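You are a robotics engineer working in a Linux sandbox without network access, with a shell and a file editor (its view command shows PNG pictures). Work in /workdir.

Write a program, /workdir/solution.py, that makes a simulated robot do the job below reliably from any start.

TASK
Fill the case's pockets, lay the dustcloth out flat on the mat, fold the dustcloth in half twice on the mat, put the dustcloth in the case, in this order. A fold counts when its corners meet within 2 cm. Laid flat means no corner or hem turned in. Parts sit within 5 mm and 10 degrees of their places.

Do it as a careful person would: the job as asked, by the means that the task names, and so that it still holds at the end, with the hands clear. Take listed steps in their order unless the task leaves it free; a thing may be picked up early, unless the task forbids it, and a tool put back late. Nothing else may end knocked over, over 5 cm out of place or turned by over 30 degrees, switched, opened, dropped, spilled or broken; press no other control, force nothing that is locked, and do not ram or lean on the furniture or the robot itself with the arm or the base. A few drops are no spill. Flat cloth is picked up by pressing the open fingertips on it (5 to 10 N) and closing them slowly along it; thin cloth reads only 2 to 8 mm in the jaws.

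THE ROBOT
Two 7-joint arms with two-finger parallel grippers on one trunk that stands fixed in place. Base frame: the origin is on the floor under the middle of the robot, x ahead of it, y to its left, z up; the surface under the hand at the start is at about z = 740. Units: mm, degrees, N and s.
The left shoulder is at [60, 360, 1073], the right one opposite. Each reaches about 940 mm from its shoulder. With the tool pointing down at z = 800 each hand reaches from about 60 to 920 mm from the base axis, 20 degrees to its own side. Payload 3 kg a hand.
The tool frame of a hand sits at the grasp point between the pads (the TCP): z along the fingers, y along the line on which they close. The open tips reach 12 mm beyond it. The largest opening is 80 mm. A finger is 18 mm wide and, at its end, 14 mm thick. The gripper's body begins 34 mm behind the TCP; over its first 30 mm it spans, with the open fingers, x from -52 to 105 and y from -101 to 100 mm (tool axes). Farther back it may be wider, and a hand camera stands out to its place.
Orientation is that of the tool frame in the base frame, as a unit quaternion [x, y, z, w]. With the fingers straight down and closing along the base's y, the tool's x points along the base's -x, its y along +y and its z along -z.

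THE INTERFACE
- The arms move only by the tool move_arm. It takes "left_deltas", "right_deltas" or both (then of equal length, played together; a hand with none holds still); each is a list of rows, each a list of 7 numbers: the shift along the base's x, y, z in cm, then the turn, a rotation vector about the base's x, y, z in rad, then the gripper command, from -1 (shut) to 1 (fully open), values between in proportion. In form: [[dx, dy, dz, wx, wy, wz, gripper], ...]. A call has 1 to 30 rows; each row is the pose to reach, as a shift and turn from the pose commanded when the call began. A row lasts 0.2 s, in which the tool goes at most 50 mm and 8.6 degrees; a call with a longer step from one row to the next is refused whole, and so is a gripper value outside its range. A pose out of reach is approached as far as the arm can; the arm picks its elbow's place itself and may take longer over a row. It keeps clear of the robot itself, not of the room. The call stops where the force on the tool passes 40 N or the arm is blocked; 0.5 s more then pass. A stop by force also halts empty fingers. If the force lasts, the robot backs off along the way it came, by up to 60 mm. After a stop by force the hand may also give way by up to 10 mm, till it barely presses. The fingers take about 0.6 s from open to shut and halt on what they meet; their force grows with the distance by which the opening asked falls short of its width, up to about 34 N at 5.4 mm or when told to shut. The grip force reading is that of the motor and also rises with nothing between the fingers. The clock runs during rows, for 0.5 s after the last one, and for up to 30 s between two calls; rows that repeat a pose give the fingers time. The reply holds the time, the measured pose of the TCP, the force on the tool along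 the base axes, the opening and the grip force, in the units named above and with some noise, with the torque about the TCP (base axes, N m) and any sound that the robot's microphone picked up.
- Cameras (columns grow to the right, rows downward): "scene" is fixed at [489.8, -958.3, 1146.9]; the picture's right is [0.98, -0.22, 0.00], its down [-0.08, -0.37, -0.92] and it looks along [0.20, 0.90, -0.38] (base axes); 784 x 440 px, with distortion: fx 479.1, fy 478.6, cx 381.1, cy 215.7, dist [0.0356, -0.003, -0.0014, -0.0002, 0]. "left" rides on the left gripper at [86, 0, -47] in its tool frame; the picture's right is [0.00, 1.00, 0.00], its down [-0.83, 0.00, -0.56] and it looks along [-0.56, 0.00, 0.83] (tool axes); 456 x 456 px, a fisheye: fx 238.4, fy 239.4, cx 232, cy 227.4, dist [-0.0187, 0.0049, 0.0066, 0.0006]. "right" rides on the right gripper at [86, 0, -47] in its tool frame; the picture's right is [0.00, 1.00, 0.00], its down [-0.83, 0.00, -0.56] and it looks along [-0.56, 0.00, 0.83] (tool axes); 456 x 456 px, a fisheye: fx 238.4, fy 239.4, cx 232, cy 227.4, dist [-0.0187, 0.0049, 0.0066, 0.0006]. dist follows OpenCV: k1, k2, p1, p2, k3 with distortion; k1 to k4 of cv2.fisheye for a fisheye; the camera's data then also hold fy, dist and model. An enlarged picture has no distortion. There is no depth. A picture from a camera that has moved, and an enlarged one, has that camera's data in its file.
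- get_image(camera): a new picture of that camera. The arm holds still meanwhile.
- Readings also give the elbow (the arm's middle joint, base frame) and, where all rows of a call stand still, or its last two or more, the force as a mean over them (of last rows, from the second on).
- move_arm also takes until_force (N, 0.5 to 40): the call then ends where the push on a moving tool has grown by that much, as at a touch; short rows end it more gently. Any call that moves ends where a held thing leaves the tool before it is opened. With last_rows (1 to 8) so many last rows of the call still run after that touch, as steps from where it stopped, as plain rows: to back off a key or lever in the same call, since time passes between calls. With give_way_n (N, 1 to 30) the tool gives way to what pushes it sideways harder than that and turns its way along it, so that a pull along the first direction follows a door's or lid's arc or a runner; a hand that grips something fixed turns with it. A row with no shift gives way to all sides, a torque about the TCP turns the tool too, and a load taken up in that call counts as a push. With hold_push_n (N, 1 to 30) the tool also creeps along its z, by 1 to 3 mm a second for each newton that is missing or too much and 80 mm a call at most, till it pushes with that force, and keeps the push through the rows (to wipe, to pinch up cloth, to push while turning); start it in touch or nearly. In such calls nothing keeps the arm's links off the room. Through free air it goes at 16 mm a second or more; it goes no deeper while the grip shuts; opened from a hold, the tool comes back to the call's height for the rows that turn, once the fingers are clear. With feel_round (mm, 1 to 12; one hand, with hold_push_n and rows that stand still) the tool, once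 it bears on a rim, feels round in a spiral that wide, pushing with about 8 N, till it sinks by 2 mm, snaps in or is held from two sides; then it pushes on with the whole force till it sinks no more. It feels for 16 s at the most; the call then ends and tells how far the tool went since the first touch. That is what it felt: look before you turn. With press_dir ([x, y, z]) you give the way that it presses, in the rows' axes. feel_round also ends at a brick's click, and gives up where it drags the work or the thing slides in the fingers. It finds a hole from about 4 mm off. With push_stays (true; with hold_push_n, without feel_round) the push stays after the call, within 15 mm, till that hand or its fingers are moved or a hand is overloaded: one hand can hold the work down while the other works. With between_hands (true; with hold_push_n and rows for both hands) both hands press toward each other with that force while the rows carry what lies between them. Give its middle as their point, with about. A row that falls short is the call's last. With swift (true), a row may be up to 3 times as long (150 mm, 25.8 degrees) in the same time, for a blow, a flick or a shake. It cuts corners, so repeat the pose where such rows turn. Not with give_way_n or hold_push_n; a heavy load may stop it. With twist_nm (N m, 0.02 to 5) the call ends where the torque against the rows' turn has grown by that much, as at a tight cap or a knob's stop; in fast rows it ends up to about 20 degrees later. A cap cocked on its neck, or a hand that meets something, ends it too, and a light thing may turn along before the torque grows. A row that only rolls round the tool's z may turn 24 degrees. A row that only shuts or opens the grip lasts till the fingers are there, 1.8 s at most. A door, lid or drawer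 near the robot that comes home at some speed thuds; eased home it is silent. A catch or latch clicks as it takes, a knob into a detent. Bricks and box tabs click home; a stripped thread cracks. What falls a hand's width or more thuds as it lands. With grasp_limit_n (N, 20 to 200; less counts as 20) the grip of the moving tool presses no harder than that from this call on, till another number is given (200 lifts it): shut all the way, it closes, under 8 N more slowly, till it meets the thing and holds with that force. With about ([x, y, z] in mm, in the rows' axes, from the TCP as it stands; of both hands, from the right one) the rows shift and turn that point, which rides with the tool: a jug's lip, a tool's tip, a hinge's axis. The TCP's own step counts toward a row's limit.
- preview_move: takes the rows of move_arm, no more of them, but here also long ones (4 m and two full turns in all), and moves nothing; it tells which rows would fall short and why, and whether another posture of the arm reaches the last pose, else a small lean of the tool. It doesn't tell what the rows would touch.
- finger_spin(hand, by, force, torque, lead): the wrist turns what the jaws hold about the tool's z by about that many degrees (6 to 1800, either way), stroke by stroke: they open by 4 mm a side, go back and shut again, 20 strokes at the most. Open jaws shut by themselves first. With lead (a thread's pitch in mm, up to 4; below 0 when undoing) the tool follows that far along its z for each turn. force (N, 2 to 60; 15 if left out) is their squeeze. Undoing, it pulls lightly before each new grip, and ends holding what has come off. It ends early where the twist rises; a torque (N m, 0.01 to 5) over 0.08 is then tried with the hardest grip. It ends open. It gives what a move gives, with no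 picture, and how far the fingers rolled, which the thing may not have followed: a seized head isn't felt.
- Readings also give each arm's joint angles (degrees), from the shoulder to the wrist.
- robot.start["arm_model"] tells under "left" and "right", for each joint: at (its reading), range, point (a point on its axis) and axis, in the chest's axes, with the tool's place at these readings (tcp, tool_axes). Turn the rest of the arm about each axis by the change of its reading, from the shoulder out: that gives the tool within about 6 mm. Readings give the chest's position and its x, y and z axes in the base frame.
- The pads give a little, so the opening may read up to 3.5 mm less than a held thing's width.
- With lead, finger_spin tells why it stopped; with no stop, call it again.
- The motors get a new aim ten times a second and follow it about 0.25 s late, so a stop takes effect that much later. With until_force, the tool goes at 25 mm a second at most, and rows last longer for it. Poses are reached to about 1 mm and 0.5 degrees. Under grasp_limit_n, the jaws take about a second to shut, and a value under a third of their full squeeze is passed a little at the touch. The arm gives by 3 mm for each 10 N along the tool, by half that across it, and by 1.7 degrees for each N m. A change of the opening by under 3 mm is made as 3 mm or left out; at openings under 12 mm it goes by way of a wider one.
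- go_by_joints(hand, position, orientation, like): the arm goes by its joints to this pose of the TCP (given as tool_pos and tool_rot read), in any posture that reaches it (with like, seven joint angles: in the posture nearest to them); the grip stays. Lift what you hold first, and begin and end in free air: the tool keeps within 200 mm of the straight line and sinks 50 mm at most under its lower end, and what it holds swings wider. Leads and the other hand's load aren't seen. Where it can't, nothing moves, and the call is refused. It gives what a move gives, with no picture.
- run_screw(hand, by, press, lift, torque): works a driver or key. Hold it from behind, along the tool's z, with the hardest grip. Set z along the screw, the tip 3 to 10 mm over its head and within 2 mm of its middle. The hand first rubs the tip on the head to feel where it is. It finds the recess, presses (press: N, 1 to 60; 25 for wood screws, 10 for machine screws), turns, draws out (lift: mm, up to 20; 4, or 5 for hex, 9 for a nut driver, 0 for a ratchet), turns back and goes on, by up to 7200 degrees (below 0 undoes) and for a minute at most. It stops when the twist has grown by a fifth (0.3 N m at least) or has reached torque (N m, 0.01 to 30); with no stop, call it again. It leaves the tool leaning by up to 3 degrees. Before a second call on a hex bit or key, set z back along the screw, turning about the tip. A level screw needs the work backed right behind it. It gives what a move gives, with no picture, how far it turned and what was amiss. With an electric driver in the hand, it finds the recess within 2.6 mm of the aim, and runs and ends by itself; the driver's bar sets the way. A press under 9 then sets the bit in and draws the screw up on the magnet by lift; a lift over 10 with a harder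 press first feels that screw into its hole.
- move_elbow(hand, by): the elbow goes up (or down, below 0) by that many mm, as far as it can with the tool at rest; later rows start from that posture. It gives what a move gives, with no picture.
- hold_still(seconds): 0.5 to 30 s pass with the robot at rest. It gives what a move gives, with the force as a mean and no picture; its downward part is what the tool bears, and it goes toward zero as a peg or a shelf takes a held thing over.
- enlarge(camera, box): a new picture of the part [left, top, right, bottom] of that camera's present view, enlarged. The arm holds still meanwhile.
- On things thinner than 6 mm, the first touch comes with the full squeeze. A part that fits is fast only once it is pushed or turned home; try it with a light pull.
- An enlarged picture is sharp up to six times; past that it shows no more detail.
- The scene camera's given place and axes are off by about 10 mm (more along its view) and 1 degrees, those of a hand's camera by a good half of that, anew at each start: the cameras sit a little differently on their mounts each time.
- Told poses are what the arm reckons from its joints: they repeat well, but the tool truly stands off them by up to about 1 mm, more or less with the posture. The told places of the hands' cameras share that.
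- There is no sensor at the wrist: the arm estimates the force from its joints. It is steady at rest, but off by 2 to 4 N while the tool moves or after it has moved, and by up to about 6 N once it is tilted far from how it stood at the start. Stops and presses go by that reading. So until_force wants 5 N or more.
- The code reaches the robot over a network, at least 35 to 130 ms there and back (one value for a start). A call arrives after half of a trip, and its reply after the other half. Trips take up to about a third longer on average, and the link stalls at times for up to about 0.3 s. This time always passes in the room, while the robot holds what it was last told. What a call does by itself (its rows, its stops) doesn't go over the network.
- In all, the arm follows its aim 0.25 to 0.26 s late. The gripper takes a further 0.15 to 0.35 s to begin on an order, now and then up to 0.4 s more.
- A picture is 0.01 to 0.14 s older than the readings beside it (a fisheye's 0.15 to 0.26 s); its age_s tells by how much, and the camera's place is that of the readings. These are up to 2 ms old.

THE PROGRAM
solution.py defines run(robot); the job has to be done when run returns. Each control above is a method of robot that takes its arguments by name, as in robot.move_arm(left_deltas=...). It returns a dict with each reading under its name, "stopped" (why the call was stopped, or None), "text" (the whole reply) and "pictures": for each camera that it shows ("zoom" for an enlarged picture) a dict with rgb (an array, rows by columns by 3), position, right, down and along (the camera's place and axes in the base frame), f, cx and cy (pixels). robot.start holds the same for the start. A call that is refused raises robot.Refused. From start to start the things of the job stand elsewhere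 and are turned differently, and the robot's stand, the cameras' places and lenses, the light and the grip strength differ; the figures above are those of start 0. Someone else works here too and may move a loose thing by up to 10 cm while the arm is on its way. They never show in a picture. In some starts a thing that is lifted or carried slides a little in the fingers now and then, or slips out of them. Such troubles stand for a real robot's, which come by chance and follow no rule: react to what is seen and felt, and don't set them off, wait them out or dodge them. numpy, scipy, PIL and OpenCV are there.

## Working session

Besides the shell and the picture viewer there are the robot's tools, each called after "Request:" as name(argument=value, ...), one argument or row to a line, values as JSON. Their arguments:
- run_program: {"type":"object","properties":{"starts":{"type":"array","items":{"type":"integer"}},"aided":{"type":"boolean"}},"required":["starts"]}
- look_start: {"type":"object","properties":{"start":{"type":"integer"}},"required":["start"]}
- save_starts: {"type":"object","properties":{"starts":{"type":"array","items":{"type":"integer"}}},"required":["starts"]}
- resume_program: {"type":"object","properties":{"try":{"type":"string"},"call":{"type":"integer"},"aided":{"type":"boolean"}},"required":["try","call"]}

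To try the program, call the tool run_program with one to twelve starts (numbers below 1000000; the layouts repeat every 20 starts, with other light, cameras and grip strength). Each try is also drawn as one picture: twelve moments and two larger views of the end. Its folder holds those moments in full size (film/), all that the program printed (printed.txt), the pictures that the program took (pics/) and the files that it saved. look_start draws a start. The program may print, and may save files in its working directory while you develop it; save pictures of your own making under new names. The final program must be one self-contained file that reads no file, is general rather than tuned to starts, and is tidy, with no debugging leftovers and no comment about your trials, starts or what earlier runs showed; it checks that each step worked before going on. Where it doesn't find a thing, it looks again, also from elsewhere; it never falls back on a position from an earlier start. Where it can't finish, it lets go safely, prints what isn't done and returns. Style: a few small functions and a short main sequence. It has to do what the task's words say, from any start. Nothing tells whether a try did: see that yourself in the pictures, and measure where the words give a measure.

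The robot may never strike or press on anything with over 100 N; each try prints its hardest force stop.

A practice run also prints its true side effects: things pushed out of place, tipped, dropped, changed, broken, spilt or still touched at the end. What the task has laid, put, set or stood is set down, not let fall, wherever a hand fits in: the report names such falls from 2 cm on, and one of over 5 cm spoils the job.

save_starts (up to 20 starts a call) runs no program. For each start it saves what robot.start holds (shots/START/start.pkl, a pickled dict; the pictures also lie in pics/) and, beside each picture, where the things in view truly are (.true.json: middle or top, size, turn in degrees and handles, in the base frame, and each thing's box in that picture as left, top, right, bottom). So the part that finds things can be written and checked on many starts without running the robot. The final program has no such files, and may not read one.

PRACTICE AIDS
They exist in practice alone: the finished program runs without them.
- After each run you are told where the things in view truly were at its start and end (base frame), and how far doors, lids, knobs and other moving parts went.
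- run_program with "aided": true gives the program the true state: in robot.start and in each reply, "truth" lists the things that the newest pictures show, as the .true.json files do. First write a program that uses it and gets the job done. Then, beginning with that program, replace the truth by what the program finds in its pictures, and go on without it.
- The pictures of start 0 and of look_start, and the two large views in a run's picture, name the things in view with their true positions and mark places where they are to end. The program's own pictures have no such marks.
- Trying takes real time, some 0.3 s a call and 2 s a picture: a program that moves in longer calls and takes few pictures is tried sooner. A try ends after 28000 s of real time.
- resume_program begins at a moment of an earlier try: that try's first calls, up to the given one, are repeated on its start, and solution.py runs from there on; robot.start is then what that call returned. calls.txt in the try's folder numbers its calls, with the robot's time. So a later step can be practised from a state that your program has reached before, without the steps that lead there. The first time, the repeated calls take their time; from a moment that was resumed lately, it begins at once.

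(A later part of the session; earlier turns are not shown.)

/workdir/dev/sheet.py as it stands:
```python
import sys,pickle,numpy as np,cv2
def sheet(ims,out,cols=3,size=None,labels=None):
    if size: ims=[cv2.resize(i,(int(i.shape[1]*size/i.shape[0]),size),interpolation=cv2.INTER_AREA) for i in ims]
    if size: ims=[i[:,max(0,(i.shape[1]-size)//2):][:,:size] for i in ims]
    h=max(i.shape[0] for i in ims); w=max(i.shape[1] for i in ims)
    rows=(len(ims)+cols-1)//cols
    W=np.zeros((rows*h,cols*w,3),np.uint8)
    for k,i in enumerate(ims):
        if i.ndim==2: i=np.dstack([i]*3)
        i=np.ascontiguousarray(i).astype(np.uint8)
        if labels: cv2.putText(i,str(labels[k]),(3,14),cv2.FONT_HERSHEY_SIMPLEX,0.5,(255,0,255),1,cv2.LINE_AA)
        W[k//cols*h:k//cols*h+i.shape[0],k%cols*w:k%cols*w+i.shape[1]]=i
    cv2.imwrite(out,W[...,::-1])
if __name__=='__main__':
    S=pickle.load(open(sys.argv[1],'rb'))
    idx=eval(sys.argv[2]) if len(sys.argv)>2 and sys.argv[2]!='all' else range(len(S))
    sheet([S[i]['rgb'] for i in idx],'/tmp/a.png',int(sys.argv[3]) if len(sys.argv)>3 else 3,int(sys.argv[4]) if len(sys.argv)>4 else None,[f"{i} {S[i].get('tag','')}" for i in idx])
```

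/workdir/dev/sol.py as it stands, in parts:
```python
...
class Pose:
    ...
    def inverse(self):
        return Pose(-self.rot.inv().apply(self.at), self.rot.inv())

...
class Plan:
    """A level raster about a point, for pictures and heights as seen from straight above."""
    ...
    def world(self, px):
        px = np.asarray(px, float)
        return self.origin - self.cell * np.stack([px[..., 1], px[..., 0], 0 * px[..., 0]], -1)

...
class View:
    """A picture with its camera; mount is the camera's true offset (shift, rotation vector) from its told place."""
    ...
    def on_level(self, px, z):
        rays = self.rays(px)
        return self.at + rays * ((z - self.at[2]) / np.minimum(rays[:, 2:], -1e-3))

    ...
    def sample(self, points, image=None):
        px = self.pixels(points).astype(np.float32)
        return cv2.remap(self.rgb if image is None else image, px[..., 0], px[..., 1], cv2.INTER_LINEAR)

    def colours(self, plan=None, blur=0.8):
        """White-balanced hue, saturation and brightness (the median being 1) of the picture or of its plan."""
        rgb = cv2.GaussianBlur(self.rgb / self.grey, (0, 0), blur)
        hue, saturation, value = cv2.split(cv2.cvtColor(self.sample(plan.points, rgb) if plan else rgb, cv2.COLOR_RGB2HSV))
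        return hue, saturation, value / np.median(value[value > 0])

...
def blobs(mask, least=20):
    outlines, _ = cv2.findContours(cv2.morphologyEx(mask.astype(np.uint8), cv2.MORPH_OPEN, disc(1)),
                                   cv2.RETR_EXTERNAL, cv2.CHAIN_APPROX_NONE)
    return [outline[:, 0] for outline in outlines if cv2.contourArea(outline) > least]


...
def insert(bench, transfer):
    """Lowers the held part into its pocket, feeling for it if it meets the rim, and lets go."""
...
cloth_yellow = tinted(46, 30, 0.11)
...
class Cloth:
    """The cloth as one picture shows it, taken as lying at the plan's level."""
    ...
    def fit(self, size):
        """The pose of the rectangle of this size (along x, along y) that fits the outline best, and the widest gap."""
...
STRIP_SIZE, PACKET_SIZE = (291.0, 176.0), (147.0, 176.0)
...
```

```bash
cd /workdir; cat dev/src/70_fold.py dev/src/80_main.py; cat dev/debug.py; cat dev/x0.py dev/x4.py dev/x6.py; cat dev/build.py
```

```text
# ---------------------------------------------------------------- folding the cloth and putting it away

STRIP_SIZE, PACKET_SIZE = (291.0, 176.0), (147.0, 176.0)
BITE_OFFSET = 10


def far_hand(bench):
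    """The hand on whose side the mat lies. The first crease ends up on that side."""
    return bench.rig.right if bench.mat.at[1] < 0 else bench.rig.left


def draw_to_edge(bench, pose):
    """Slides the flat cloth to the table's edge, where both its long hems are in reach. Gives its pose."""
    goal = Pose(vec(bench.edge_x - 7 + SHORT_SIDE / 2, bench.mat.at[1] + 10 * far_hand(bench).side, 0), turn(0))
    for _ in range(4):
        slide_flat(bench, pose, Pose(goal.at + 0.1 * (goal.at - pose.at), goal.rot))
        pose, gap = see_cloth(bench, goal.at + [40, 0, 0]).fit((SHORT_SIDE, LONG_SIDE))
        say("at edge?", gap, pose.at, pose.yaw, goal.at)
        if gap > 14:
            break
        if abs(pose.at[0] - goal.at[0]) < 8 and abs(pose.at[1] - goal.at[1]) < 25 and abs(pose.yaw) < 5:
            return pose
    raise Mishap("the cloth would not slide flat")


def fold_once(bench, pose):
    """Lifts the cloth by the middles of its long hems, so that it hangs doubled, and lays it down sideways as a strip
    whose near end juts out over the table's edge."""
    def held(x, y, z, near_tilt, far_tilt, far_lean=9):
        return {hand: with_tips_at(hand, vec(bench.edge_x + x + reach, middle + way * y, z), tipped((0, lean, 0), tilt, -90 * way))
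                for hand, reach, lean, tilt in ((near, 0, 20, near_tilt), (far, span, far_lean, far_tilt))}

    rig, far = bench.rig, far_hand(bench)
    near, way, middle = rig.other(far), far.side, np.clip(0, bench.mat.at[1] - 100, bench.mat.at[1] + 100)
    pinches = {near: Pinch(pose([12 - SHORT_SIDE / 2, -2 * way, 0]), (pose.yaw, 20, 0)),
               far: Pinch(pose([SHORT_SIDE / 2 - 10, -2 * way, 0]), (pose.yaw, 11, 0))}
    hover(rig, {hand: place.waypoint(hand) + vec(0, 100 * hand.side, 60, 0, 0, 0, 0) for hand, place in pinches.items()})
    rig.move({hand: [raised(place.waypoint(hand), 40)] for hand, place in pinches.items()})
    pinch(rig, pinches)
    span = norm(far.pose(12 * UP) - near.pose(12 * UP))
    rig.move(together(held(-20, 30, 935, 0, 0)), speed=14)
    far.go(far.pose.at + [20, 0, 0], speed=2, until_force=5)
    rig.rest(0.5)
    span = norm(far.pose(12 * UP) - near.pose(12 * UP)) - 2
    say("span", span, near.reading("width"), far.reading("width"))
    rig.move(together(held(-3, -115, 930, 10, 25, 14)), speed=14, spin=3)
    rig.rest(1.0)
    rig.move(together(held(-3, -100, 905, 14, 25, 14), held(-3, 40, 778, 16, 20), held(-3, 90, 752, 16, 18)), speed=10, spin=3)
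    release(rig, rig.hands, (0, 23 * way, 15), 20)
    rig.move({hand: [hand.toward(hand.pose.at + [0, 110 * hand.side, 20])] for hand in rig.hands})


def sides_at(cloth, x):
    """The y of the outline's left and right side near that x."""
    ys = cloth.outline[np.abs(cloth.outline[:, 0] - x) < 6, 1]
    if len(ys) == 0:
        raise Mishap("the cloth is not where it was laid")
    return ys.max(), ys.min()


def hook(rig, spots):
    """Gets a finger of either hand under the strip's jutting end, at the given spots, and grips it."""
    def hooking(x, z, out=0, opening=60):
        attitudes = {hand: tipped((85 * hand.side, 0, 0), 50, -5 * hand.side) for hand in rig.hands}
        return {hand: hand.waypoint(vec(spots[hand][0] + x, spots[hand][1] + out * hand.side, z)
                                    - tool_turn(attitude).apply([0, -hand.side * opening / 2, 12]), attitude, opening)
                for hand, attitude in attitudes.items()}

    level = TABLE_Z + 3
    hover(rig, {hand: hand.waypoint(vec(500, spots[hand][1] + 150 * hand.side, 900), outward(hand), 60) for hand in rig.hands})
    rig.move(together(hooking(-34, level + 47, 100), hooking(-44, level - 31, 30)), speed=30)
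    rig.move(together(hooking(-24, level - 35), hooking(-1, level - 35), hooking(-1, level - 21)), speed=10)
    rig.move(together(hooking(0, level)), speed=5)
    rig.move(together(*[hooking(0, level, 0, opening) for opening in (50, 40, 30, 20, 10, 0, 0, 0)]))
    say("hooked", rig.left.reading("width"), rig.right.reading("width"))
    if not all(map(has_cloth, rig.hands)):
        raise Mishap("the strip's end was missed")


def fold_again(bench):
    """Takes the strip's near end by both corners and lays it on the far end."""
    def held(share, z, tilt):
        return {hand: with_tips_at(hand, vec(start[hand] + share * (end[hand] - start[hand]), z),
                                   tipped(tipped(outward(hand), tilt, 0), 3.8, -90 * hand.side)) for hand in rig.hands}

    rig, strip = bench.rig, see_cloth(bench, vec(700, 0, 0))
    far_x = np.percentile(strip.outline[strip.outline[:, 0] > strip.farthest(0)[0] - 15, 0], 60)
    near_sides, far_sides = sides_at(strip, bench.edge_x + 15), sides_at(strip, far_x - 25)
    say("strip", far_x, vec(near_sides), vec(far_sides))
    placed = 0 < bench.edge_x + STRIP_SIZE[0] - far_x < 45 and all(150 < np.ptp(ys) < 186 for ys in (near_sides, far_sides))
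    if not placed or strip.stagger(-45 * far_hand(bench).side) > 15:
        raise Mishap("the first fold is not neat")
    hook(rig, {hand: vec(bench.edge_x - 6, y - 15 * hand.side) for hand, y in zip(rig.hands, near_sides)})
    start = {hand: hand.pose(12 * UP)[:2] for hand in rig.hands}
    hems = rig.hands.index(rig.other(far_hand(bench)))
    across = far_sides[hems] - near_sides[hems] - 2 * far_hand(bench).side
    end = {hand: vec(2 * far_x - STRIP_SIZE[0] - x - 18, y + across) for hand, (x, y) in start.items()}
    rig.move(together(held(0.03, 775, 48)), speed=12, spin=4)
    rig.move(together(held(0.2, 825, 35), held(0.45, 850, 15)), speed=12, spin=4)
    rig.move(together(held(0.7, 825, 0), held(0.9, 782, -5), held(1, 762, -5)), speed=12, spin=4)
    rig.move({hand: [hand.toward(opening=20)] * 3 + [hand.toward(hand.pose.at + shift, opening=20)
                                                     for shift in ([2, 0, 35], [-20, 30 * hand.side, 90])] for hand in rig.hands}, speed=8)


def see_packet(bench, near, way):
    """The pose of the twice folded cloth, whose open end points about that way, once it is seen that its corners meet."""
    cloth = see_cloth(bench, near)
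    pose, gap = cloth.fit(PACKET_SIZE)
    excess = np.ptp(pose.inverse()(cloth.outline), axis=0)[:2] - PACKET_SIZE
    stagger = cloth.stagger(way + wrap(pose.yaw - way, 180) - 45 * far_hand(bench).side)
    say("packet", gap, pose.at, pose.yaw, excess, stagger)
    if gap > 12 or excess.max() > 15 or stagger > 19:
        raise Mishap("the corners of the folded cloth do not meet")
    return pose


def bite_crease(bench, pose):
    """Grips all four layers of the packet across its last crease: one finger pins them while the other turns the crease up."""
    rig, hand = bench.rig, bench.rig.right
    spot = pose([-1 - PACKET_SIZE[0] / 2, -BITE_OFFSET * far_hand(bench).side, 0])
    goal = standing(hand, vec(spot[:2], bench.mat.at[2] + 0.6), (pose.yaw - 90, 0, 0), 42)
    hover(rig, {hand: raised(goal, 14)})
    rig.move({hand: [goal]}, speed=1.5)
    shut_slowly(rig, [hand], 22, heading(pose.yaw))
    if not has_cloth(hand):
        raise Slip("the folded cloth would not be gripped")


def tow_into_bay(bench, yaw):
    """Tows the packet like a trailer, round a bend and in over the case's side wall. Lifted clear, it would sag into pleats."""
    def towing(point, way, tilt):
        way += bench.case.yaw
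        return hand.waypoint(bench.case(point), tipped((way - 90, 0, 0), tilt, way))

    rig, hand, length = bench.rig, bench.rig.right, 100
    bay = BAY_MIDDLE + [0.7 * BITE_OFFSET * far_hand(bench).side, 0, 0]
    start, end = bench.case.inverse()(hand.pose.at + length * heading(yaw)), bay + [0, 140 + length, 0]
    bend, turning = vec(end[0], start[1], 0), []
    for share in np.linspace(0.1, 1, 10):
        before, after = start + share * (bend - start), bend + share * (end - bend)
        way = bearing(before - after)
        ahead = before + share * (after - before) - length * heading(way)
        turning.append(towing(vec(ahead[:2], np.interp(ahead[1] - bay[1], [140, 240, 330], [95, 68, 55])), way, 25))
    rig.move({hand: turning}, speed=10, spin=4)
    rig.move({hand: [towing(bay + [0, y, z], 90, tilt) for y, z, tilt in ((90, 88, 25), (30, 70, 20), (-30, 50, 12), (-75, 34, 0))]},
             speed=10, spin=3)
    release(rig, [hand], (0, -15, 10), 24)


def put_in_case(bench):
    locate_case(bench)
    pose = see_packet(bench, vec(730, 0, 0), 0)
    bite_crease(bench, pose)
    tow_into_bay(bench, pose.yaw)
    see_packet(bench, bench.case(BAY_MIDDLE), bench.case.yaw + 90)
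    beyond = np.abs(bench.case.inverse()(bench.cloth.outline) - BAY_MIDDLE)[:, :2] - vec(BAY_SIZE) / 2
    say("in bay", beyond.max(0))
    if beyond.max() > 10:
        raise Mishap("the cloth does not lie wholly in the case")


def stow_cloth(bench):
    """Lays the cloth flat, folds it twice and puts it away, beginning anew if a step goes wrong."""
    for _ in range(5):
        pose = lay_flat(bench)
        checkpoint(bench, "cpflat")
        try:
            fold_once(bench, draw_to_edge(bench, pose))
            checkpoint(bench, "cpstrip")
            fold_again(bench)
            checkpoint(bench, "cppacket")
            put_in_case(bench)
            return
        except Mishap as mishap:
            say("mishap", mishap)
            put_down(bench)
    raise Trouble("the dustcloth is not folded and in the case")
# ---------------------------------------------------------------- the job

def withdraw(bench):
    """Lets go of whatever is still held, low down, and takes the hands clear."""
    rig = bench.rig
    if bench.cloth:
        put_down(bench)
    with suppress(Mishap):
        hover(rig, {hand: vec(aside(hand)[:6], FULL_OPENING) for hand in rig.hands})


def run(robot):
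    bench = Bench(Rig(robot))
    undone = "the pockets are not filled and the dustcloth is not stowed"
    try:
        first_look(bench)
        calibrate(bench)
        measure_table(bench)
        checkpoint(bench, "cpa")
        fill_pockets(bench)
        checkpoint(bench, "cpb")
        undone = "the dustcloth is not folded and in the case"
        stow_cloth(bench)
    except (Trouble, Mishap) as trouble:
        print(f"Not done: {undone} ({trouble}).")
    withdraw(bench)


# ======== DEV RECORDER
import pickle as _pk, time as _time
def _log(*a):
    with open('log.txt', 'a') as f: print(*a, file=f)
MAX_CALLS, MAX_REAL, VERBOSE = 1400, 3600, 70
class _Rec:
    def __init__(s, robot):
        s._r = robot; s.start = robot.start; s.Refused = robot.Refused; s.shots = []; s.last = robot.start; s.n = 0; s.count = 0; s.t0 = _time.time(); s.tag = ''; s.truth = robot.start.get('truth')
    def __getattr__(s, name):
        f = getattr(s._r, name)
        def g(**k):
            if s.count > MAX_CALLS or _time.time() - s.t0 > MAX_REAL: raise SystemExit('dev limit')
            s.count += 1
            r = f(**k); s.n += 1
            if 'left_tool_pos' in r: s.last = r
            if r.get('truth'): s.truth = r['truth']
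            if r.get('stopped') and 'as was asked' not in r['stopped']: _log('   [stop]', s.n, r['stopped'][:int(VERBOSE)], r.get('left_contact_force'), r.get('right_contact_force'), *([r.get(h + k) for h in ('left', 'right') for k in ('_tool_pos', '_elbow', '_joint angles')] if 'blocked' in r['stopped'] or 'limit' in r['stopped'] else []))
            odd = [l[:10]+'..'+l[-75:] for l in r.get('text', '').split('\n') if any(w in l for w in ('sound', 'short', 'leant', 'heard', 'thud'))]
            if odd and name != 'move_elbow': _log('   [text]', s.n, odd)
            if 'left_elbow' in r and _RIG and r['left_elbow'][1] > 400: _log('   [elbow]', s.n, r['left_elbow'], r['left_joint angles'])
            for c, p in r.get('pictures', {}).items():
                p = dict(p); p['cam'] = k.get('camera'); p['tag'] = f'c{s.n} {s.tag}'; p['truth'] = r.get('truth'); p['call'] = s.n
                p['read'] = {a: b for a, b in s.last.items() if a not in ('pictures', 'text', 'arm_model', 'truth')}
                p['mount'] = getattr(_RIG[0], k.get('camera'), None).mount.copy() if _RIG and k.get('camera') in ('left', 'right') else None
                s.shots.append(p)
            return r
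        return g
_RIG = []
_rig_init = Rig.__init__
def _init(self, robot):
    _rig_init(self, robot); _RIG[:] = [self]
Rig.__init__ = _init
def say(*a):
    r = _RIG[0].robot
    _log(f"[{r.n} t{r.last['time']}]", *[np.round(x, 1) if isinstance(x, (np.ndarray, float)) else x for x in a])
def truth(name):
    for t in _RIG[0].robot.truth or []:
        if t['name'] == name: return t
np.set_printoptions(suppress=True, linewidth=200)
def _wrap(fn):
    def run(robot):
        rec = _Rec(robot); t0 = _time.time()
        try: fn(rec)
        finally:
            _pk.dump(rec.shots, open('shots.pkl', 'wb')); _log('real', round(_time.time() - t0), 'cpu', round(_time.process_time()))
    return run
import glob as _glob
def checkpoint(bench, name='cp', **extra):
    rig = bench.rig; rig.rest(0.5); r = rig.robot
    state = dict(time=r.last['time'], pos=vec(r.last['left_tool_pos'], r.last['right_tool_pos']), call=r.n, lens={c: dict(p) for c, p in r.start['pictures'].items()},
                 hands={h.name: (h.mount, h.grey, h.opening) for h in rig.hands}, mat=(bench.mat.at, bench.mat.rot.as_quat()), case=(bench.case.at, bench.case.rot.as_quat()),
                 parts={p.name: (q.at, q.rot.as_quat()) for p, q in bench.parts.items()}, extra=extra, table=(bench.edge_x, bench.wall_y))
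    _pk.dump(state, open(f'{name}_{r.n}.pkl', 'wb')); say('CHECKPOINT', name, r.n)
def restore(robot, pattern='*/cp*'):
    best = None
    for f in _glob.glob(f'/workdir/runs/{pattern}.pkl'):
        s = _pk.load(open(f, 'rb'))
        d = abs(s['time'] - robot.start['time']) + norm(s['pos'] - vec(robot.start['left_tool_pos'], robot.start['right_tool_pos']))
        if best is None or d < best[0]: best = d, s, f
    d, s, f = best; _log('restored', f, d)
    robot.start = dict(robot.start, pictures=s['lens']); robot.n = s['call']
    bench = Bench(Rig(robot)); P = lambda a: Pose(a[0], Rotation.from_quat(a[1]))
    for h in bench.rig.hands: h.mount, h.grey, h.opening = s['hands'][h.name]
    bench.mat, bench.case = P(s['mat']), P(s['case'])
    bench.parts = {p: P(s['parts'][p.name]) for p in PARTS if p.name in s['parts']}
    bench.extra = s['extra']; bench.edge_x, bench.wall_y = s.get('table', (530, bench.mat.at[1] + 565))
    return bench
def tcloth():
    t = truth('dustcloth')
    return t and (np.array(t['own_corners']), t.get('lies_open'))
def scene():
    _RIG[0].robot.get_image(camera='scene')

def tgaps():
    t = tcloth()
    if t: return [round(float(norm(t[0][i] - t[0][j]))) for i, j in combinations(range(4), 2)]
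MAX_REAL=1700
MAX_REAL=1200
def run(robot):
    bench=restore(robot); rig=bench.rig
    hover(rig,{h:aside(h) for h in rig.hands})
    measure_table(bench)
    stow_cloth(bench)
MAX_REAL=400
def variant():
    n=int(open('/workdir/dev/counter').read()); open('/workdir/dev/counter','w').write(str(n+1)); return n
def T(label):
    _RIG[0].robot.tag=label; scene(); t=tcloth()
    say('T',label, t and t[0].astype(int).tolist(), t and max(tgaps()))
def side(bench, at, label):
    _RIG[0].robot.tag=label
    bench.rig.left.look(at + lattice([-45,45],[-10,10],[0,40])); t=tcloth()
    say('S',label, t and t[0].astype(int).tolist(), t and max(tgaps()))
def bite(bench, pose, inside=30, opening=50, push=22, roll=0, drift=1.0, z=0.6, pics=True):
    rig, hand = bench.rig, bench.rig.right
    spot = pose([inside - opening / 2 - PACKET_SIZE[0] / 2, -BITE_OFFSET * far_hand(bench).side, 0])
    att = tipped((pose.yaw - 90, 0, 0), roll, pose.yaw)
    goal = hand.waypoint(vec(spot[:2], bench.mat.at[2] + z + np.radians(abs(roll)) * (opening / 2 + 7)) - tool_turn(att).apply(12 * UP), att, opening)
    goals = {hand: raised(goal, 14)}
    if pics: goals[rig.left] = vec(rig.left.gazing(spot + [0, 40, 10], 230, (90, -30, 0))[:6], 80)
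    hover(rig, goals)
    rig.move({hand: [goal]}, speed=1.5)
    say('down', hand.pose.at, hand.reading('contact_force'))
    if pics: side(bench, spot, 'down')
    shut_slowly(rig, [hand], push, drift * heading(pose.yaw))
    if pics:
        side(bench, spot, 'bitten')
        hover(rig, {rig.left: aside(rig.left)})
V=[dict(inside=16, opening=40), dict(inside=26, opening=46), dict(inside=19, opening=40, push=26)]
def run(robot):
    bench=restore(robot); rig=bench.rig
    v=V[variant()]; say('variant', v)
    pose=Pose(vec(724.9,-16.3,743), turn(-0.2))
    hover(rig, {rig.left: aside(rig.left)})
    bite(bench, pose, pics=False, **v)
    T('bitten')
    tow_into_bay(bench, pose.yaw)
    rig.right.go(rig.right.pose.at+[-40,0,80], (0,0,0), 80); _RIG[0].robot.tag=str(v)
    rig.right.look(bench.case(BAY_MIDDLE)+block(190,200,0)); say(tcloth()[0].astype(int).tolist(), tgaps())
import sys,glob,re
src=''.join(open(f).read().rstrip('\n')+'\n\n\n' for f in sorted(glob.glob('/workdir/dev/src/*.py'))).rstrip('\n')+'\n'
open('/workdir/dev/sol.py','w').write(src+'\n\nif "say" not in globals():\n    def say(*a): pass\n')
if len(sys.argv)>1 and sys.argv[1]=='final':
    src=re.sub(r'^ *(say|checkpoint)\(.*\n','',src,flags=re.M)
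else:
    src+=open('/workdir/dev/debug.py').read()
    if len(sys.argv)>1: src+='\n'+open(sys.argv[1]).read()
    src+='\nrun = _wrap(run)\n'
compile(src,'solution.py','exec')
open('/workdir/solution.py','w').write(src)
```

```bash
cd /workdir; cat dev/sub.py; cat dev/cl.sh; cat dev/cs.py | head -40; ls runs/123_start1 | head -20; grep -c felt runs/123_*/log.txt; grep -h "shut 22\|packet \|span " runs/123_*/log.txt runs/122_*/log.txt | cut -c1-150 | head -80
```

```text
def sub(path, old, new):
    path='/workdir/dev/src/'+path
    s=open(path).read(); assert s.count(old)==1,(path,old,s.count(old)); open(path,'w').write(s.replace(old,new))
def between(path, a, b, new):
    path='/workdir/dev/src/'+path
    s=open(path).read(); i=s.index(a); j=s.index(b,i+1) if b else len(s); open(path,'w').write(s[:i]+new+s[j:])
#!/bin/bash
# cloth part of a log
sed -n '/CHECKPOINT cpb\|restored/,$p' /workdir/runs/$1/log.txt | grep -v "^\[[0-9]* t[0-9.]*\] \(find\|pocket\)" | head -${2:-80} | cut -c1-${3:-200}
# zoom shots after a call: cs.py run from cols size [to] [all]
import pickle,sys; sys.path.insert(0,'/workdir/dev')
from sheet import sheet
ims=[];lab=[]
for run in sys.argv[1].split(','):
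    S=pickle.load(open(f'/workdir/runs/{run}/shots.pkl','rb'))
    import glob
    lo=int(sys.argv[2]) if sys.argv[2]!='b' else int(glob.glob(f'/workdir/runs/{run}/cpb_*')[0].split('_')[-1][:-4])
    hi=int(sys.argv[5]) if len(sys.argv)>5 else 9999
    A=[s for s in S if lo<=s['call']<=hi and (len(sys.argv)>6 or s.get('model')!='fisheye')]
    ims+=[s['rgb'] for s in A]; lab+=[f"{run[-7:]} {s['call']}" for s in A]
sheet(ims[:49],'/tmp/a.png',int(sys.argv[3]),int(sys.argv[4]),lab)
calls.txt
cpa_42.pkl
cpb_173.pkl
cpflat_252.pkl
cpflat_422.pkl
cppacket_290.pkl
cppacket_460.pkl
cpstrip_275.pkl
cpstrip_445.pkl
film
film.png
log.txt
pics
printed.txt
shots.pkl
solution.py
runs/123_start1/log.txt:0
runs/123_start10/log.txt:0
runs/123_start11/log.txt:2
runs/123_start12/log.txt:0
runs/123_start13/log.txt:3
runs/123_start18/log.txt:1
runs/123_start2/log.txt:0
runs/123_start5/log.txt:2
runs/123_start6/log.txt:0
runs/123_start7/log.txt:0
runs/123_start8/log.txt:0
runs/123_start9/log.txt:0
[269 t532.1] span 275.2 2.1 1.8
[290 t584.9] CHECKPOINT cppacket 290
[298 t599.0] packet 5.1 [733.3 -15.6 743. ] -0.1 [10.   8.7] 13.2
[302 t617.4] shut 22 ('right', 1.8)
[311 t640.3] packet 9.3 [ 676.7 -426.7  743. ] 89.6 [16.2  5.2] 20.0
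[439 t962.4] span 278.4 2.1 2.1
[460 t1014.8] CHECKPOINT cppacket 460
[468 t1028.8] packet 6.8 [733.6 -15.5 743. ] -1.8 [13.1  7.3] 14.1
[472 t1041.9] shut 22 ('right', 1.8)
[481 t1064.5] packet 13.7 [ 678.5 -423.9  743. ] 87.1 [19.3  5.9] 35.4
[300 t609.4] span 276.1 2.4 2.4
[407 t885.9] span 278.3 2.4 2.4
[428 t938.8] CHECKPOINT cppacket 428
[436 t952.6] packet 19.1 [728.8 -13.5 743. ] -1.9 [11.3  5.6] 19.1
[580 t1342.8] span 281.0 2.4 1.9
[340 t686.1] span 277.1 2.2 2.1
[360 t736.0] CHECKPOINT cppacket 360
[369 t751.2] packet 4.1 [728.8  14.2 743. ] 0.2 [6.1 6.1] 6.1
[373 t769.1] shut 22 ('right', 4.6)
[382 t791.0] packet 3.7 [ 673.6 -336.1  743. ] 88.5 [5.9 6.2] 5.8
[325 t681.9] span 275.0 2.1 2.1
[346 t731.5] CHECKPOINT cppacket 346
[355 t746.9] packet 5.4 [730.8  14.7 743. ] 0.3 [ 6.1 10. ] 8.1
[359 t765.5] shut 22 ('right', 2.7)
[368 t786.7] packet 2.7 [ 673.8 -335.6  743. ] 89.0 [4.8 4.6] 6.4
[346 t710.9] span 281.2 2.2 2.2
[367 t762.4] CHECKPOINT cppacket 367
[375 t776.3] packet 3.6 [730.  -15.7 743. ] -0.1 [5.3 7. ] 3.6
[379 t789.7] shut 22 ('right', 3.0)
[388 t812.8] packet 3.1 [ 674.9 -433.6  743. ] 88.7 [5.8 4.7] 2.8
[329 t696.7] span 277.8 1.9 2.2
[350 t749.8] CHECKPOINT cppacket 350
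[358 t764.1] packet 6.8 [724.7 -13.2 743. ] -0.9 [11.4  7. ] 17.0
[362 t777.2] shut 22 ('right', 0.0)
[489 t1097.8] span 276.7 2.2 2.2
[509 t1148.2] CHECKPOINT cppacket 509
[518 t1163.3] packet 3.9 [724.6 -15.9 743. ] -0.0 [6. 6.] 7.0
[523 t1177.6] shut 22 ('right', 3.0)
[532 t1200.1] packet 2.9 [ 672.1 -440.8  743. ] -89.0 [5.7 4.5] 3.2
[337 t733.1] span 277.6 2.2 2.2
[358 t785.2] CHECKPOINT cppacket 358
[367 t801.0] packet 4.1 [730.8 -14.9 743. ] 0.8 [5.5 7. ] 4.1
[371 t814.1] shut 22 ('right', 2.8)
[380 t836.9] packet 2.9 [ 674.2 -432.1  743. ] -89.0 [5.2 5. ] 2.8
[357 t748.0] span 277.4 2.1 2.1
[378 t801.6] CHECKPOINT cppacket 378
[387 t817.0] packet 7.0 [730.9 -14.  743. ] -0.4 [9. 9.] 11.2
[391 t831.0] shut 22 ('right', 3.0)
[400 t853.8] packet 4.6 [ 677.2 -435.7  743. ] -89.4 [6.2 8.8] 12.2
```

```bash
cd /workdir; cat dev/stag.py | head -40; cat > dev/pk.py <<'E'
import pickle,sys; sys.path.insert(0,'/workdir/dev')
from sol import *
from sheet import sheet
import glob
def load(run):
    S=pickle.load(open(f'/workdir/runs/{run}/shots.pkl','rb'))
    cp=pickle.load(open(sorted(glob.glob(f'/workdir/runs/{run}/cp*pkl'))[-1],'rb'))
    return S,cp
def cloth_of(s,cp,half=(120,130),cell=1.0):
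    cam=s['cam']; v=View(s,s['mount'],cp['hands'][cam][1])
    t=[t for t in s['truth'] if t['name']=='dustcloth'][0]
    c=v.on_level([v.rgb.shape[1::-1]]*np.array(0.5),743)[0]
    plan=Plan(c,*half,cell)
    yellow=cloth_yellow(*v.colours(plan))
    return v,plan,Cloth(v,plan,max(blobs(yellow,5000),key=cv2.contourArea)),np.array(t['own_corners'])
if __name__=='__main__':
    ims=[];lab=[]
    for st,call in [(1,298),(1,468),(7,358),(7,518),(8,367),(9,387),(10,436),(11,369),(12,355),(18,375)]:
        S,cp=load(f'123_start{st}'); s=[s for s in S if s['call']==call][0]
        v,plan,cl,tc=cloth_of(s,cp)
        pose,gap=cl.fit(PACKET_SIZE); o=pose.inverse()(cl.outline)
        mid=o[(np.abs(o[:,1])<25)&(o[:,0]<0)]
        print(st,call,pose.at.round(1),'crease',mid[:,0].mean().round(1),pose(mid.mean(0)).round(1),tc.astype(int).tolist())
        p2=Plan(plan.world([130,120]),110,110,0.5); ims.append(v.sample(p2.points)); lab.append(f'{st} {call}')
    sheet(ims,'/tmp/a.png',4,440,lab)
E
python3 dev/pk.py
```

```text
import sys; sys.path.insert(0,'/workdir/dev')
from cv import *
import sol
np.set_printoptions(suppress=True,precision=1,linewidth=200)
ims=[];labs=[]
last=[]
sol.say=lambda *a: last.append(a[1])
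for run in sys.argv[1].split(','):
    for s,bench,cloth,c in load(run):
        side=-1 if bench.mat.at[1]<0 else 1
        if c is None: continue
        g=sorted(norm(c[i]-c[j]) for i,j in combinations(range(4),2))
        if g[-1]<60:
            pose,gap=cloth.fit(PACKET_SIZE); yaw=pose.yaw if abs(pose.yaw)<45 else pose.yaw%180; true=g[-1]
            excess = np.ptp(pose.inverse()(cloth.outline), axis=0)[:2] - PACKET_SIZE; cc=c
        elif g[1]<40 and g[2]>250:
            pose,gap=cloth.fit(STRIP_SIZE); yaw=pose.yaw; cc=c[c[:,0]>700]; true=norm(cc[0]-cc[1]); excess=np.ptp(pose.inverse()(cloth.outline), axis=0)[:2] - STRIP_SIZE
        else: continue
        st=cloth.stagger(yaw-45*side); corner=cloth.corner(yaw-45*side)[0]
        print(run,s['call'],'true %.0f'%true,'stagger %.0f'%st,last[-1],'gap %.1f'%gap,'excess',excess,((cc-corner)@turn(yaw).as_matrix()).round().astype(int)[:,:2].tolist())
        plan=Plan(corner-50*heading(yaw-45*side),75,75,0.5); im=np.ascontiguousarray(cloth.view.sample(plan.points))
        im[cloth.plan.read(cloth.stripes,plan.points)>0.5,1]//=2
        for p in cc: cv2.drawMarker(im,tuple(int(v) for v in plan.pixels(p)),(0,0,255),0,8)
        ims.append(im); labs.append(f"{run[:3]}_{run[9:]} {s['call']} t{true:.0f} s{st:.0f}")
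show(ims[:42],labs,6)
1 298 [733.7 -15.4 743. ] crease -76.9 [656.8 -15.7 743. ] [[803, 72, 743], [801, 70, 744], [811, 71, 745], [799, 71, 753]]
1 468 [733.6 -15.9 743. ] crease -77.3 [656.4 -12.8 743. ] [[804, 72, 743], [804, 70, 743], [815, 69, 748], [803, 69, 753]]
7 358 [725.  -13.5 743. ] crease -76.7 [648.3 -12.  743. ] [[799, 74, 743], [801, 70, 743], [803, 61, 760], [783, 52, 758]]
7 518 [723.7 -16.3 743. ] crease -75.2 [648.4 -14.9 743. ] [[802, 67, 757], [798, 72, 756], [800, 70, 747], [798, 64, 754]]
8 367 [730.2 -14.7 743. ] crease -75.5 [654.7 -15.7 743. ] [[805, 73, 747], [804, 74, 748], [801, 73, 743], [802, 73, 746]]
9 387 [731.  -14.3 743. ] crease -75.6 [655.5 -12.9 743. ] [[795, 75, 748], [793, 76, 749], [812, 69, 747], [790, 50, 759]]
10 436 [728.1 -13.4 743. ] crease -76.2 [652.  -12.1 743. ] [[800, 72, 743], [805, 73, 743], [810, 68, 747], [784, 51, 757]]
11 369 [728.9  14.4 743. ] crease -76.1 [652.8  14.6 743. ] [[800, -68, 744], [801, -73, 743], [799, -70, 753], [805, -72, 744]]
12 355 [730.6  16.2 743. ] crease -75.2 [655.5  14.7 743. ] [[808, -68, 745], [802, -70, 751], [800, -72, 745], [800, -70, 745]]
18 375 [730.3 -15.7 743. ] crease -76.7 [653.6 -15.6 743. ] [[805, 70, 746], [807, 72, 745], [802, 71, 744], [802, 75, 743]]
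```

View /tmp/a.png

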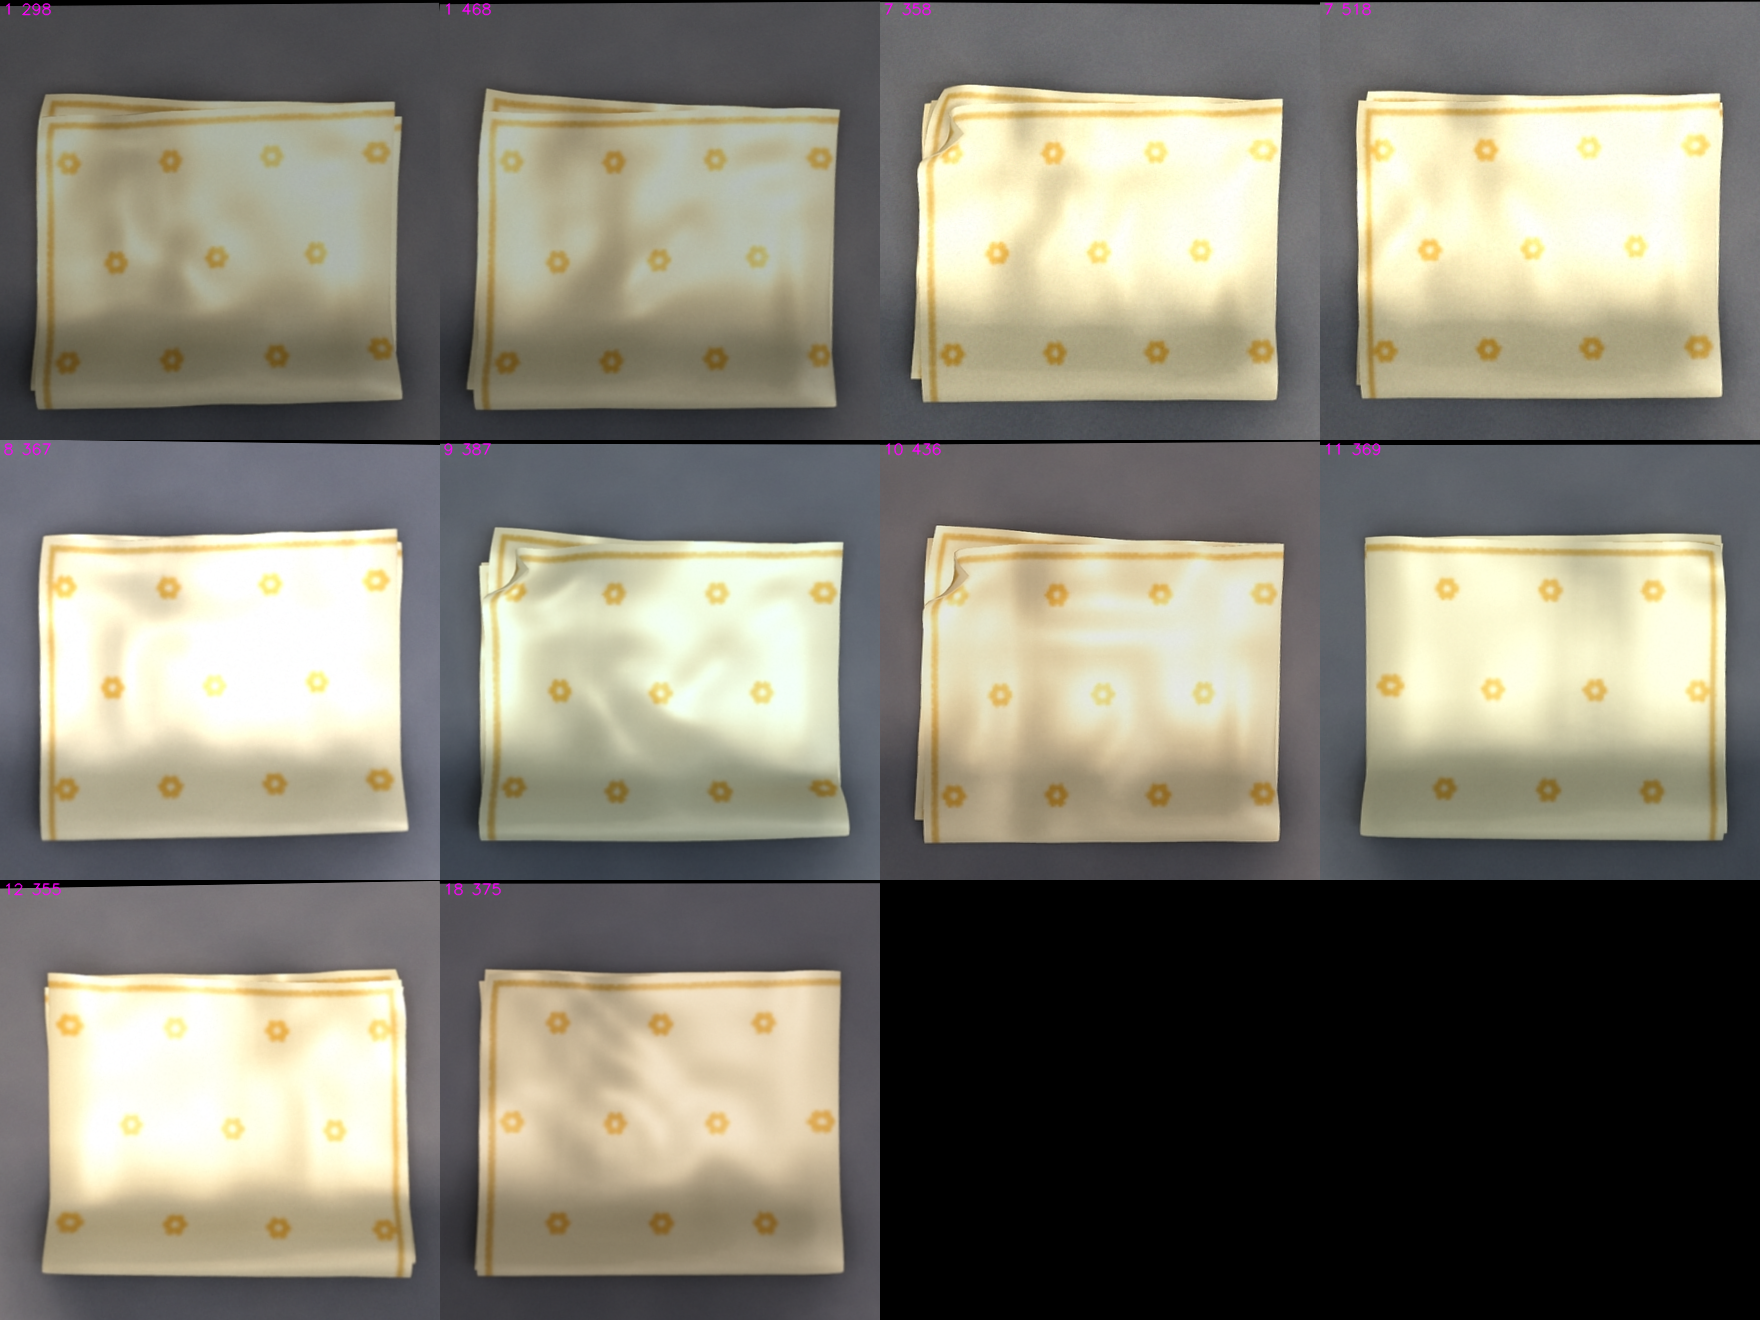

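```bash
cd /workdir; for s in 1 7 8 9 10 11 12 18; do echo == $s; grep -B1 -A0 "at edge?\|\] strip" runs/123_start$s/log.txt | grep cloth | cut -c1-200; done
```

```text
== 1
[260 t505.9] cloth [673.5 -57.3 743. ] 103 ([[821, -235, 748], [820, 120, 743], [525, 118, 741], [525, -232, 746]], 0.98, [355, 461, 296, 295, 459, 350])
[280 t554.5] cloth [662.1 -15.6 743. ] 50 ([[805, 73, 743], [801, 74, 743], [510, 69, 732], [517, 66, 725]], 0.5, [4, 295, 289, 291, 285, 10])
[430 t935.2] cloth [673.4 -57.6 743. ] 102 ([[821, -236, 747], [821, 120, 743], [523, 120, 741], [523, -234, 742]], 0.98, [356, 464, 298, 298, 463, 354])
[450 t984.8] cloth [661.4 -16.1 743. ] 50 ([[806, 72, 743], [804, 70, 744], [509, 72, 733], [513, 69, 728]], 0.5, [3, 297, 293, 295, 291, 7])
== 7
[320 t668.9] cloth [666.7 -58.8 743. ] 104 ([[818, -236, 743], [814, 118, 743], [522, 112, 737], [521, -237, 737]], 1.0, [354, 457, 297, 292, 460, 349])
[340 t719.2] cloth [656.6 -14.7 743. ] 51 ([[804, 72, 743], [802, 69, 744], [513, 60, 734], [528, 47, 739]], 0.5, [4, 291, 277, 289, 275, 20])
[480 t1071.5] cloth [666.5 -62.2 743. ] 103 ([[521, 109, 742], [520, -241, 741], [818, -236, 743], [811, 107, 756]], 1.0, [350, 455, 290, 298, 454, 343])
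[499 t1119.3] cloth [658.  -16.4 743. ] 51 ([[510, 68, 735], [510, 70, 728], [804, 70, 750], [798, 61, 758]], 0.51, [7, 294, 289, 295, 290, 13])
== 8
[328 t704.9] cloth [671.2 -59.8 743. ] 103 ([[524, 114, 742], [522, -239, 740], [819, -234, 749], [818, 118, 753]], 0.99, [353, 456, 294, 297, 464, 352])
[348 t755.5] cloth [660.1 -16.4 743. ] 51 ([[512, 69, 736], [507, 67, 733], [803, 73, 743], [804, 72, 751]], 0.51, [6, 291, 292, 296, 298, 8])
== 9
[348 t721.3] cloth [669.7 -56.2 743. ] 103 ([[820, -235, 743], [818, 122, 743], [523, 119, 744], [523, -233, 743]], 0.99, [357, 462, 297, 295, 462, 352])
[368 t770.9] cloth [658.4 -15.7 743. ] 51 ([[802, 72, 750], [800, 73, 750], [507, 67, 743], [528, 45, 739]], 0.51, [2, 295, 276, 293, 274, 31])
== 10
[291 t583.0] cloth [669.3 -58.1 743. ] 103 ([[818, -237, 743], [818, 116, 743], [522, 116, 741], [521, -237, 740]], 1.0, [353, 461, 297, 296, 461, 353])
[311 t632.0] cloth [659.6 -13.  743. ] 50 ([[804, 73, 748], [809, 54, 743], [516, 71, 738], [509, 68, 732]], 0.51, [20, 288, 295, 294, 301, 10])
[398 t857.9] cloth [668.7 -61.5 743. ] 102 ([[819, -235, 743], [818, 116, 743], [522, 109, 740], [521, -242, 740]], 0.99, [351, 454, 298, 296, 465, 351])
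[418 t908.3] cloth [658.4 -13.1 743. ] 51 ([[802, 73, 745], [805, 75, 745], [511, 70, 742], [528, 45, 739]], 0.5, [4, 291, 275, 294, 279, 30])
[571 t1316.7] cloth [668.9 -58.  743. ] 101 ([[522, -239, 743], [522, 109, 744], [817, 119, 749], [815, -227, 743]], 0.98, [348, 464, 293, 295, 446, 346])
== 11
[331 t660.3] cloth [670.9  59.4 743. ] 103 ([[822, -112, 743], [818, 242, 743], [525, 234, 745], [528, -120, 741]], 0.99, [354, 456, 294, 293, 464, 354])
[350 t706.8] cloth [660.8  14.3 743. ] 50 ([[802, -69, 744], [804, -73, 743], [518, -69, 727], [510, -71, 735]], 0.5, [5, 285, 292, 286, 294, 11])
== 12
[316 t654.9] cloth [671.7  61.7 743. ] 103 ([[525, -114, 741], [522, 237, 744], [820, 240, 743], [820, -115, 743]], 0.99, [351, 461, 295, 298, 461, 355])
[336 t703.5] cloth [659.7  15.  743. ] 50 ([[509, -69, 733], [514, -67, 725], [802, -71, 751], [803, -70, 751]], 0.5, [10, 294, 295, 289, 290, 1])
== 18
[337 t684.3] cloth [669.  -56.6 743. ] 101 ([[525, -234, 741], [521, 117, 742], [819, 119, 744], [819, -230, 743]], 0.98, [351, 459, 294, 298, 457, 349])
[357 t733.1] cloth [660.8 -16.4 743. ] 51 ([[513, 68, 733], [511, 70, 740], [808, 68, 743], [807, 74, 743]], 0.53, [8, 295, 294, 297, 296, 6])
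```

```bash
cd /workdir; grep -A22 "CHECKPOINT cpflat" runs/123_start9/log.txt | cut -c1-220; sed -n '345,362p' runs/123_start9/calls.txt | cut -c1-200; sed -n '295,304p' runs/123_start1/calls.txt | cut -c1-200
```

```text
[340 t705.8] CHECKPOINT cpflat 340
[340 t705.8] stroke [590. 119. 542.  92.   0.  10.] [ 601. -191.  542. -218.   -0.   10.]
[342 t712.0] press [-1.8  1.   6.1] [ 1.2 -2.1  4.9]
[348 t721.3] cloth [669.7 -56.2 743. ] 103 ([[820, -235, 743], [818, 122, 743], [523, 119, 744], [523, -233, 743]], 0.99, [357, 462, 297, 295, 462, 352])
[348 t721.3] at edge? 6.7 [669.5 -56.5 743. ] 0.5 [669. -60.   0.]
[352 t730.8] touch False 1.1 3.5
[354 t741.3] shut 9 ('left', 2.1) ('right', 2.1)
[357 t748.0] span 277.4 2.1 2.1
[363 t764.7] CHECKPOINT cpstrip 363
[364 t766.1] elbow right -24.2 [  -3.1   47.2   13.9   85.1   11.    38.2 -181.2]
[368 t770.9] cloth [658.4 -15.7 743. ] 51 ([[802, 72, 750], [800, 73, 750], [507, 67, 743], [528, 45, 739]], 0.51, [2, 295, 276, 293, 274, 31])
[368 t770.9] strip 803.0 [  72. -106.] [  73. -105.]
[368 t770.9] stagger [1. 1.]
[373 t787.7] hooked 2.5 2.3
[378 t801.6] CHECKPOINT cppacket 378
[379 t803.2] elbow right -18.4 [ 11.6  49.6   9.2  73.8  -2.1  61.  -71.3]
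[383 t812.7] elbow left 45.6 [  5.1  53.9  22.7  69.9 -14.5  62.7 -63.7]
[387 t817.0] cloth [730.9 -13.3 743. ] 26 ([[795, 75, 748], [793, 76, 749], [812, 69, 747], [790, 50, 759]], 0.26, [2, 18, 28, 20, 28, 31])
[387 t817.0] stagger [11.  2.]
[387 t817.0] packet 7.0 [730.9 -14.  743. ] -0.4 [9. 9.] 11.2
[391 t831.0] shut 22 ('right', 3.0)
[396 t850.5] elbow right -39.0 [ -28.2   31.7   15.6  110.2  -12.3   39.6 -185.5]
[400 t853.8] cloth [ 676.9 -435.6  743. ] 27 ([[587, -370, 749], [588, -370, 750], [593, -361, 751], [614, -378, 762]], 0.26, [1, 11, 31, 10, 30, 29])
345 720.2 s move_arm
346 721.3 s hold_still
347 721.4 s get_image
348 721.9 s enlarge
349 725.5 s move_arm
350 726.8 s move_arm
351 728.4 s move_arm
352 730.8 s move_arm
353 739.8 s move_arm
354 741.3 s move_arm
355 744.7 s move_arm
356 746.9 s move_arm
357 748.0 s hold_still
358 751.0 s move_arm
359 752.7 s hold_still
360 758.9 s move_arm
361 762.4 s move_arm
362 763.6 s move_arm
295 597.9 s move_arm
296 599.0 s hold_still
297 599.1 s get_image
298 599.6 s enlarge
299 604.3 s move_arm
300 606.9 s move_arm
301 615.5 s move_arm
302 617.4 s move_arm
303 622.0 s move_arm
304 626.6 s move_arm
```

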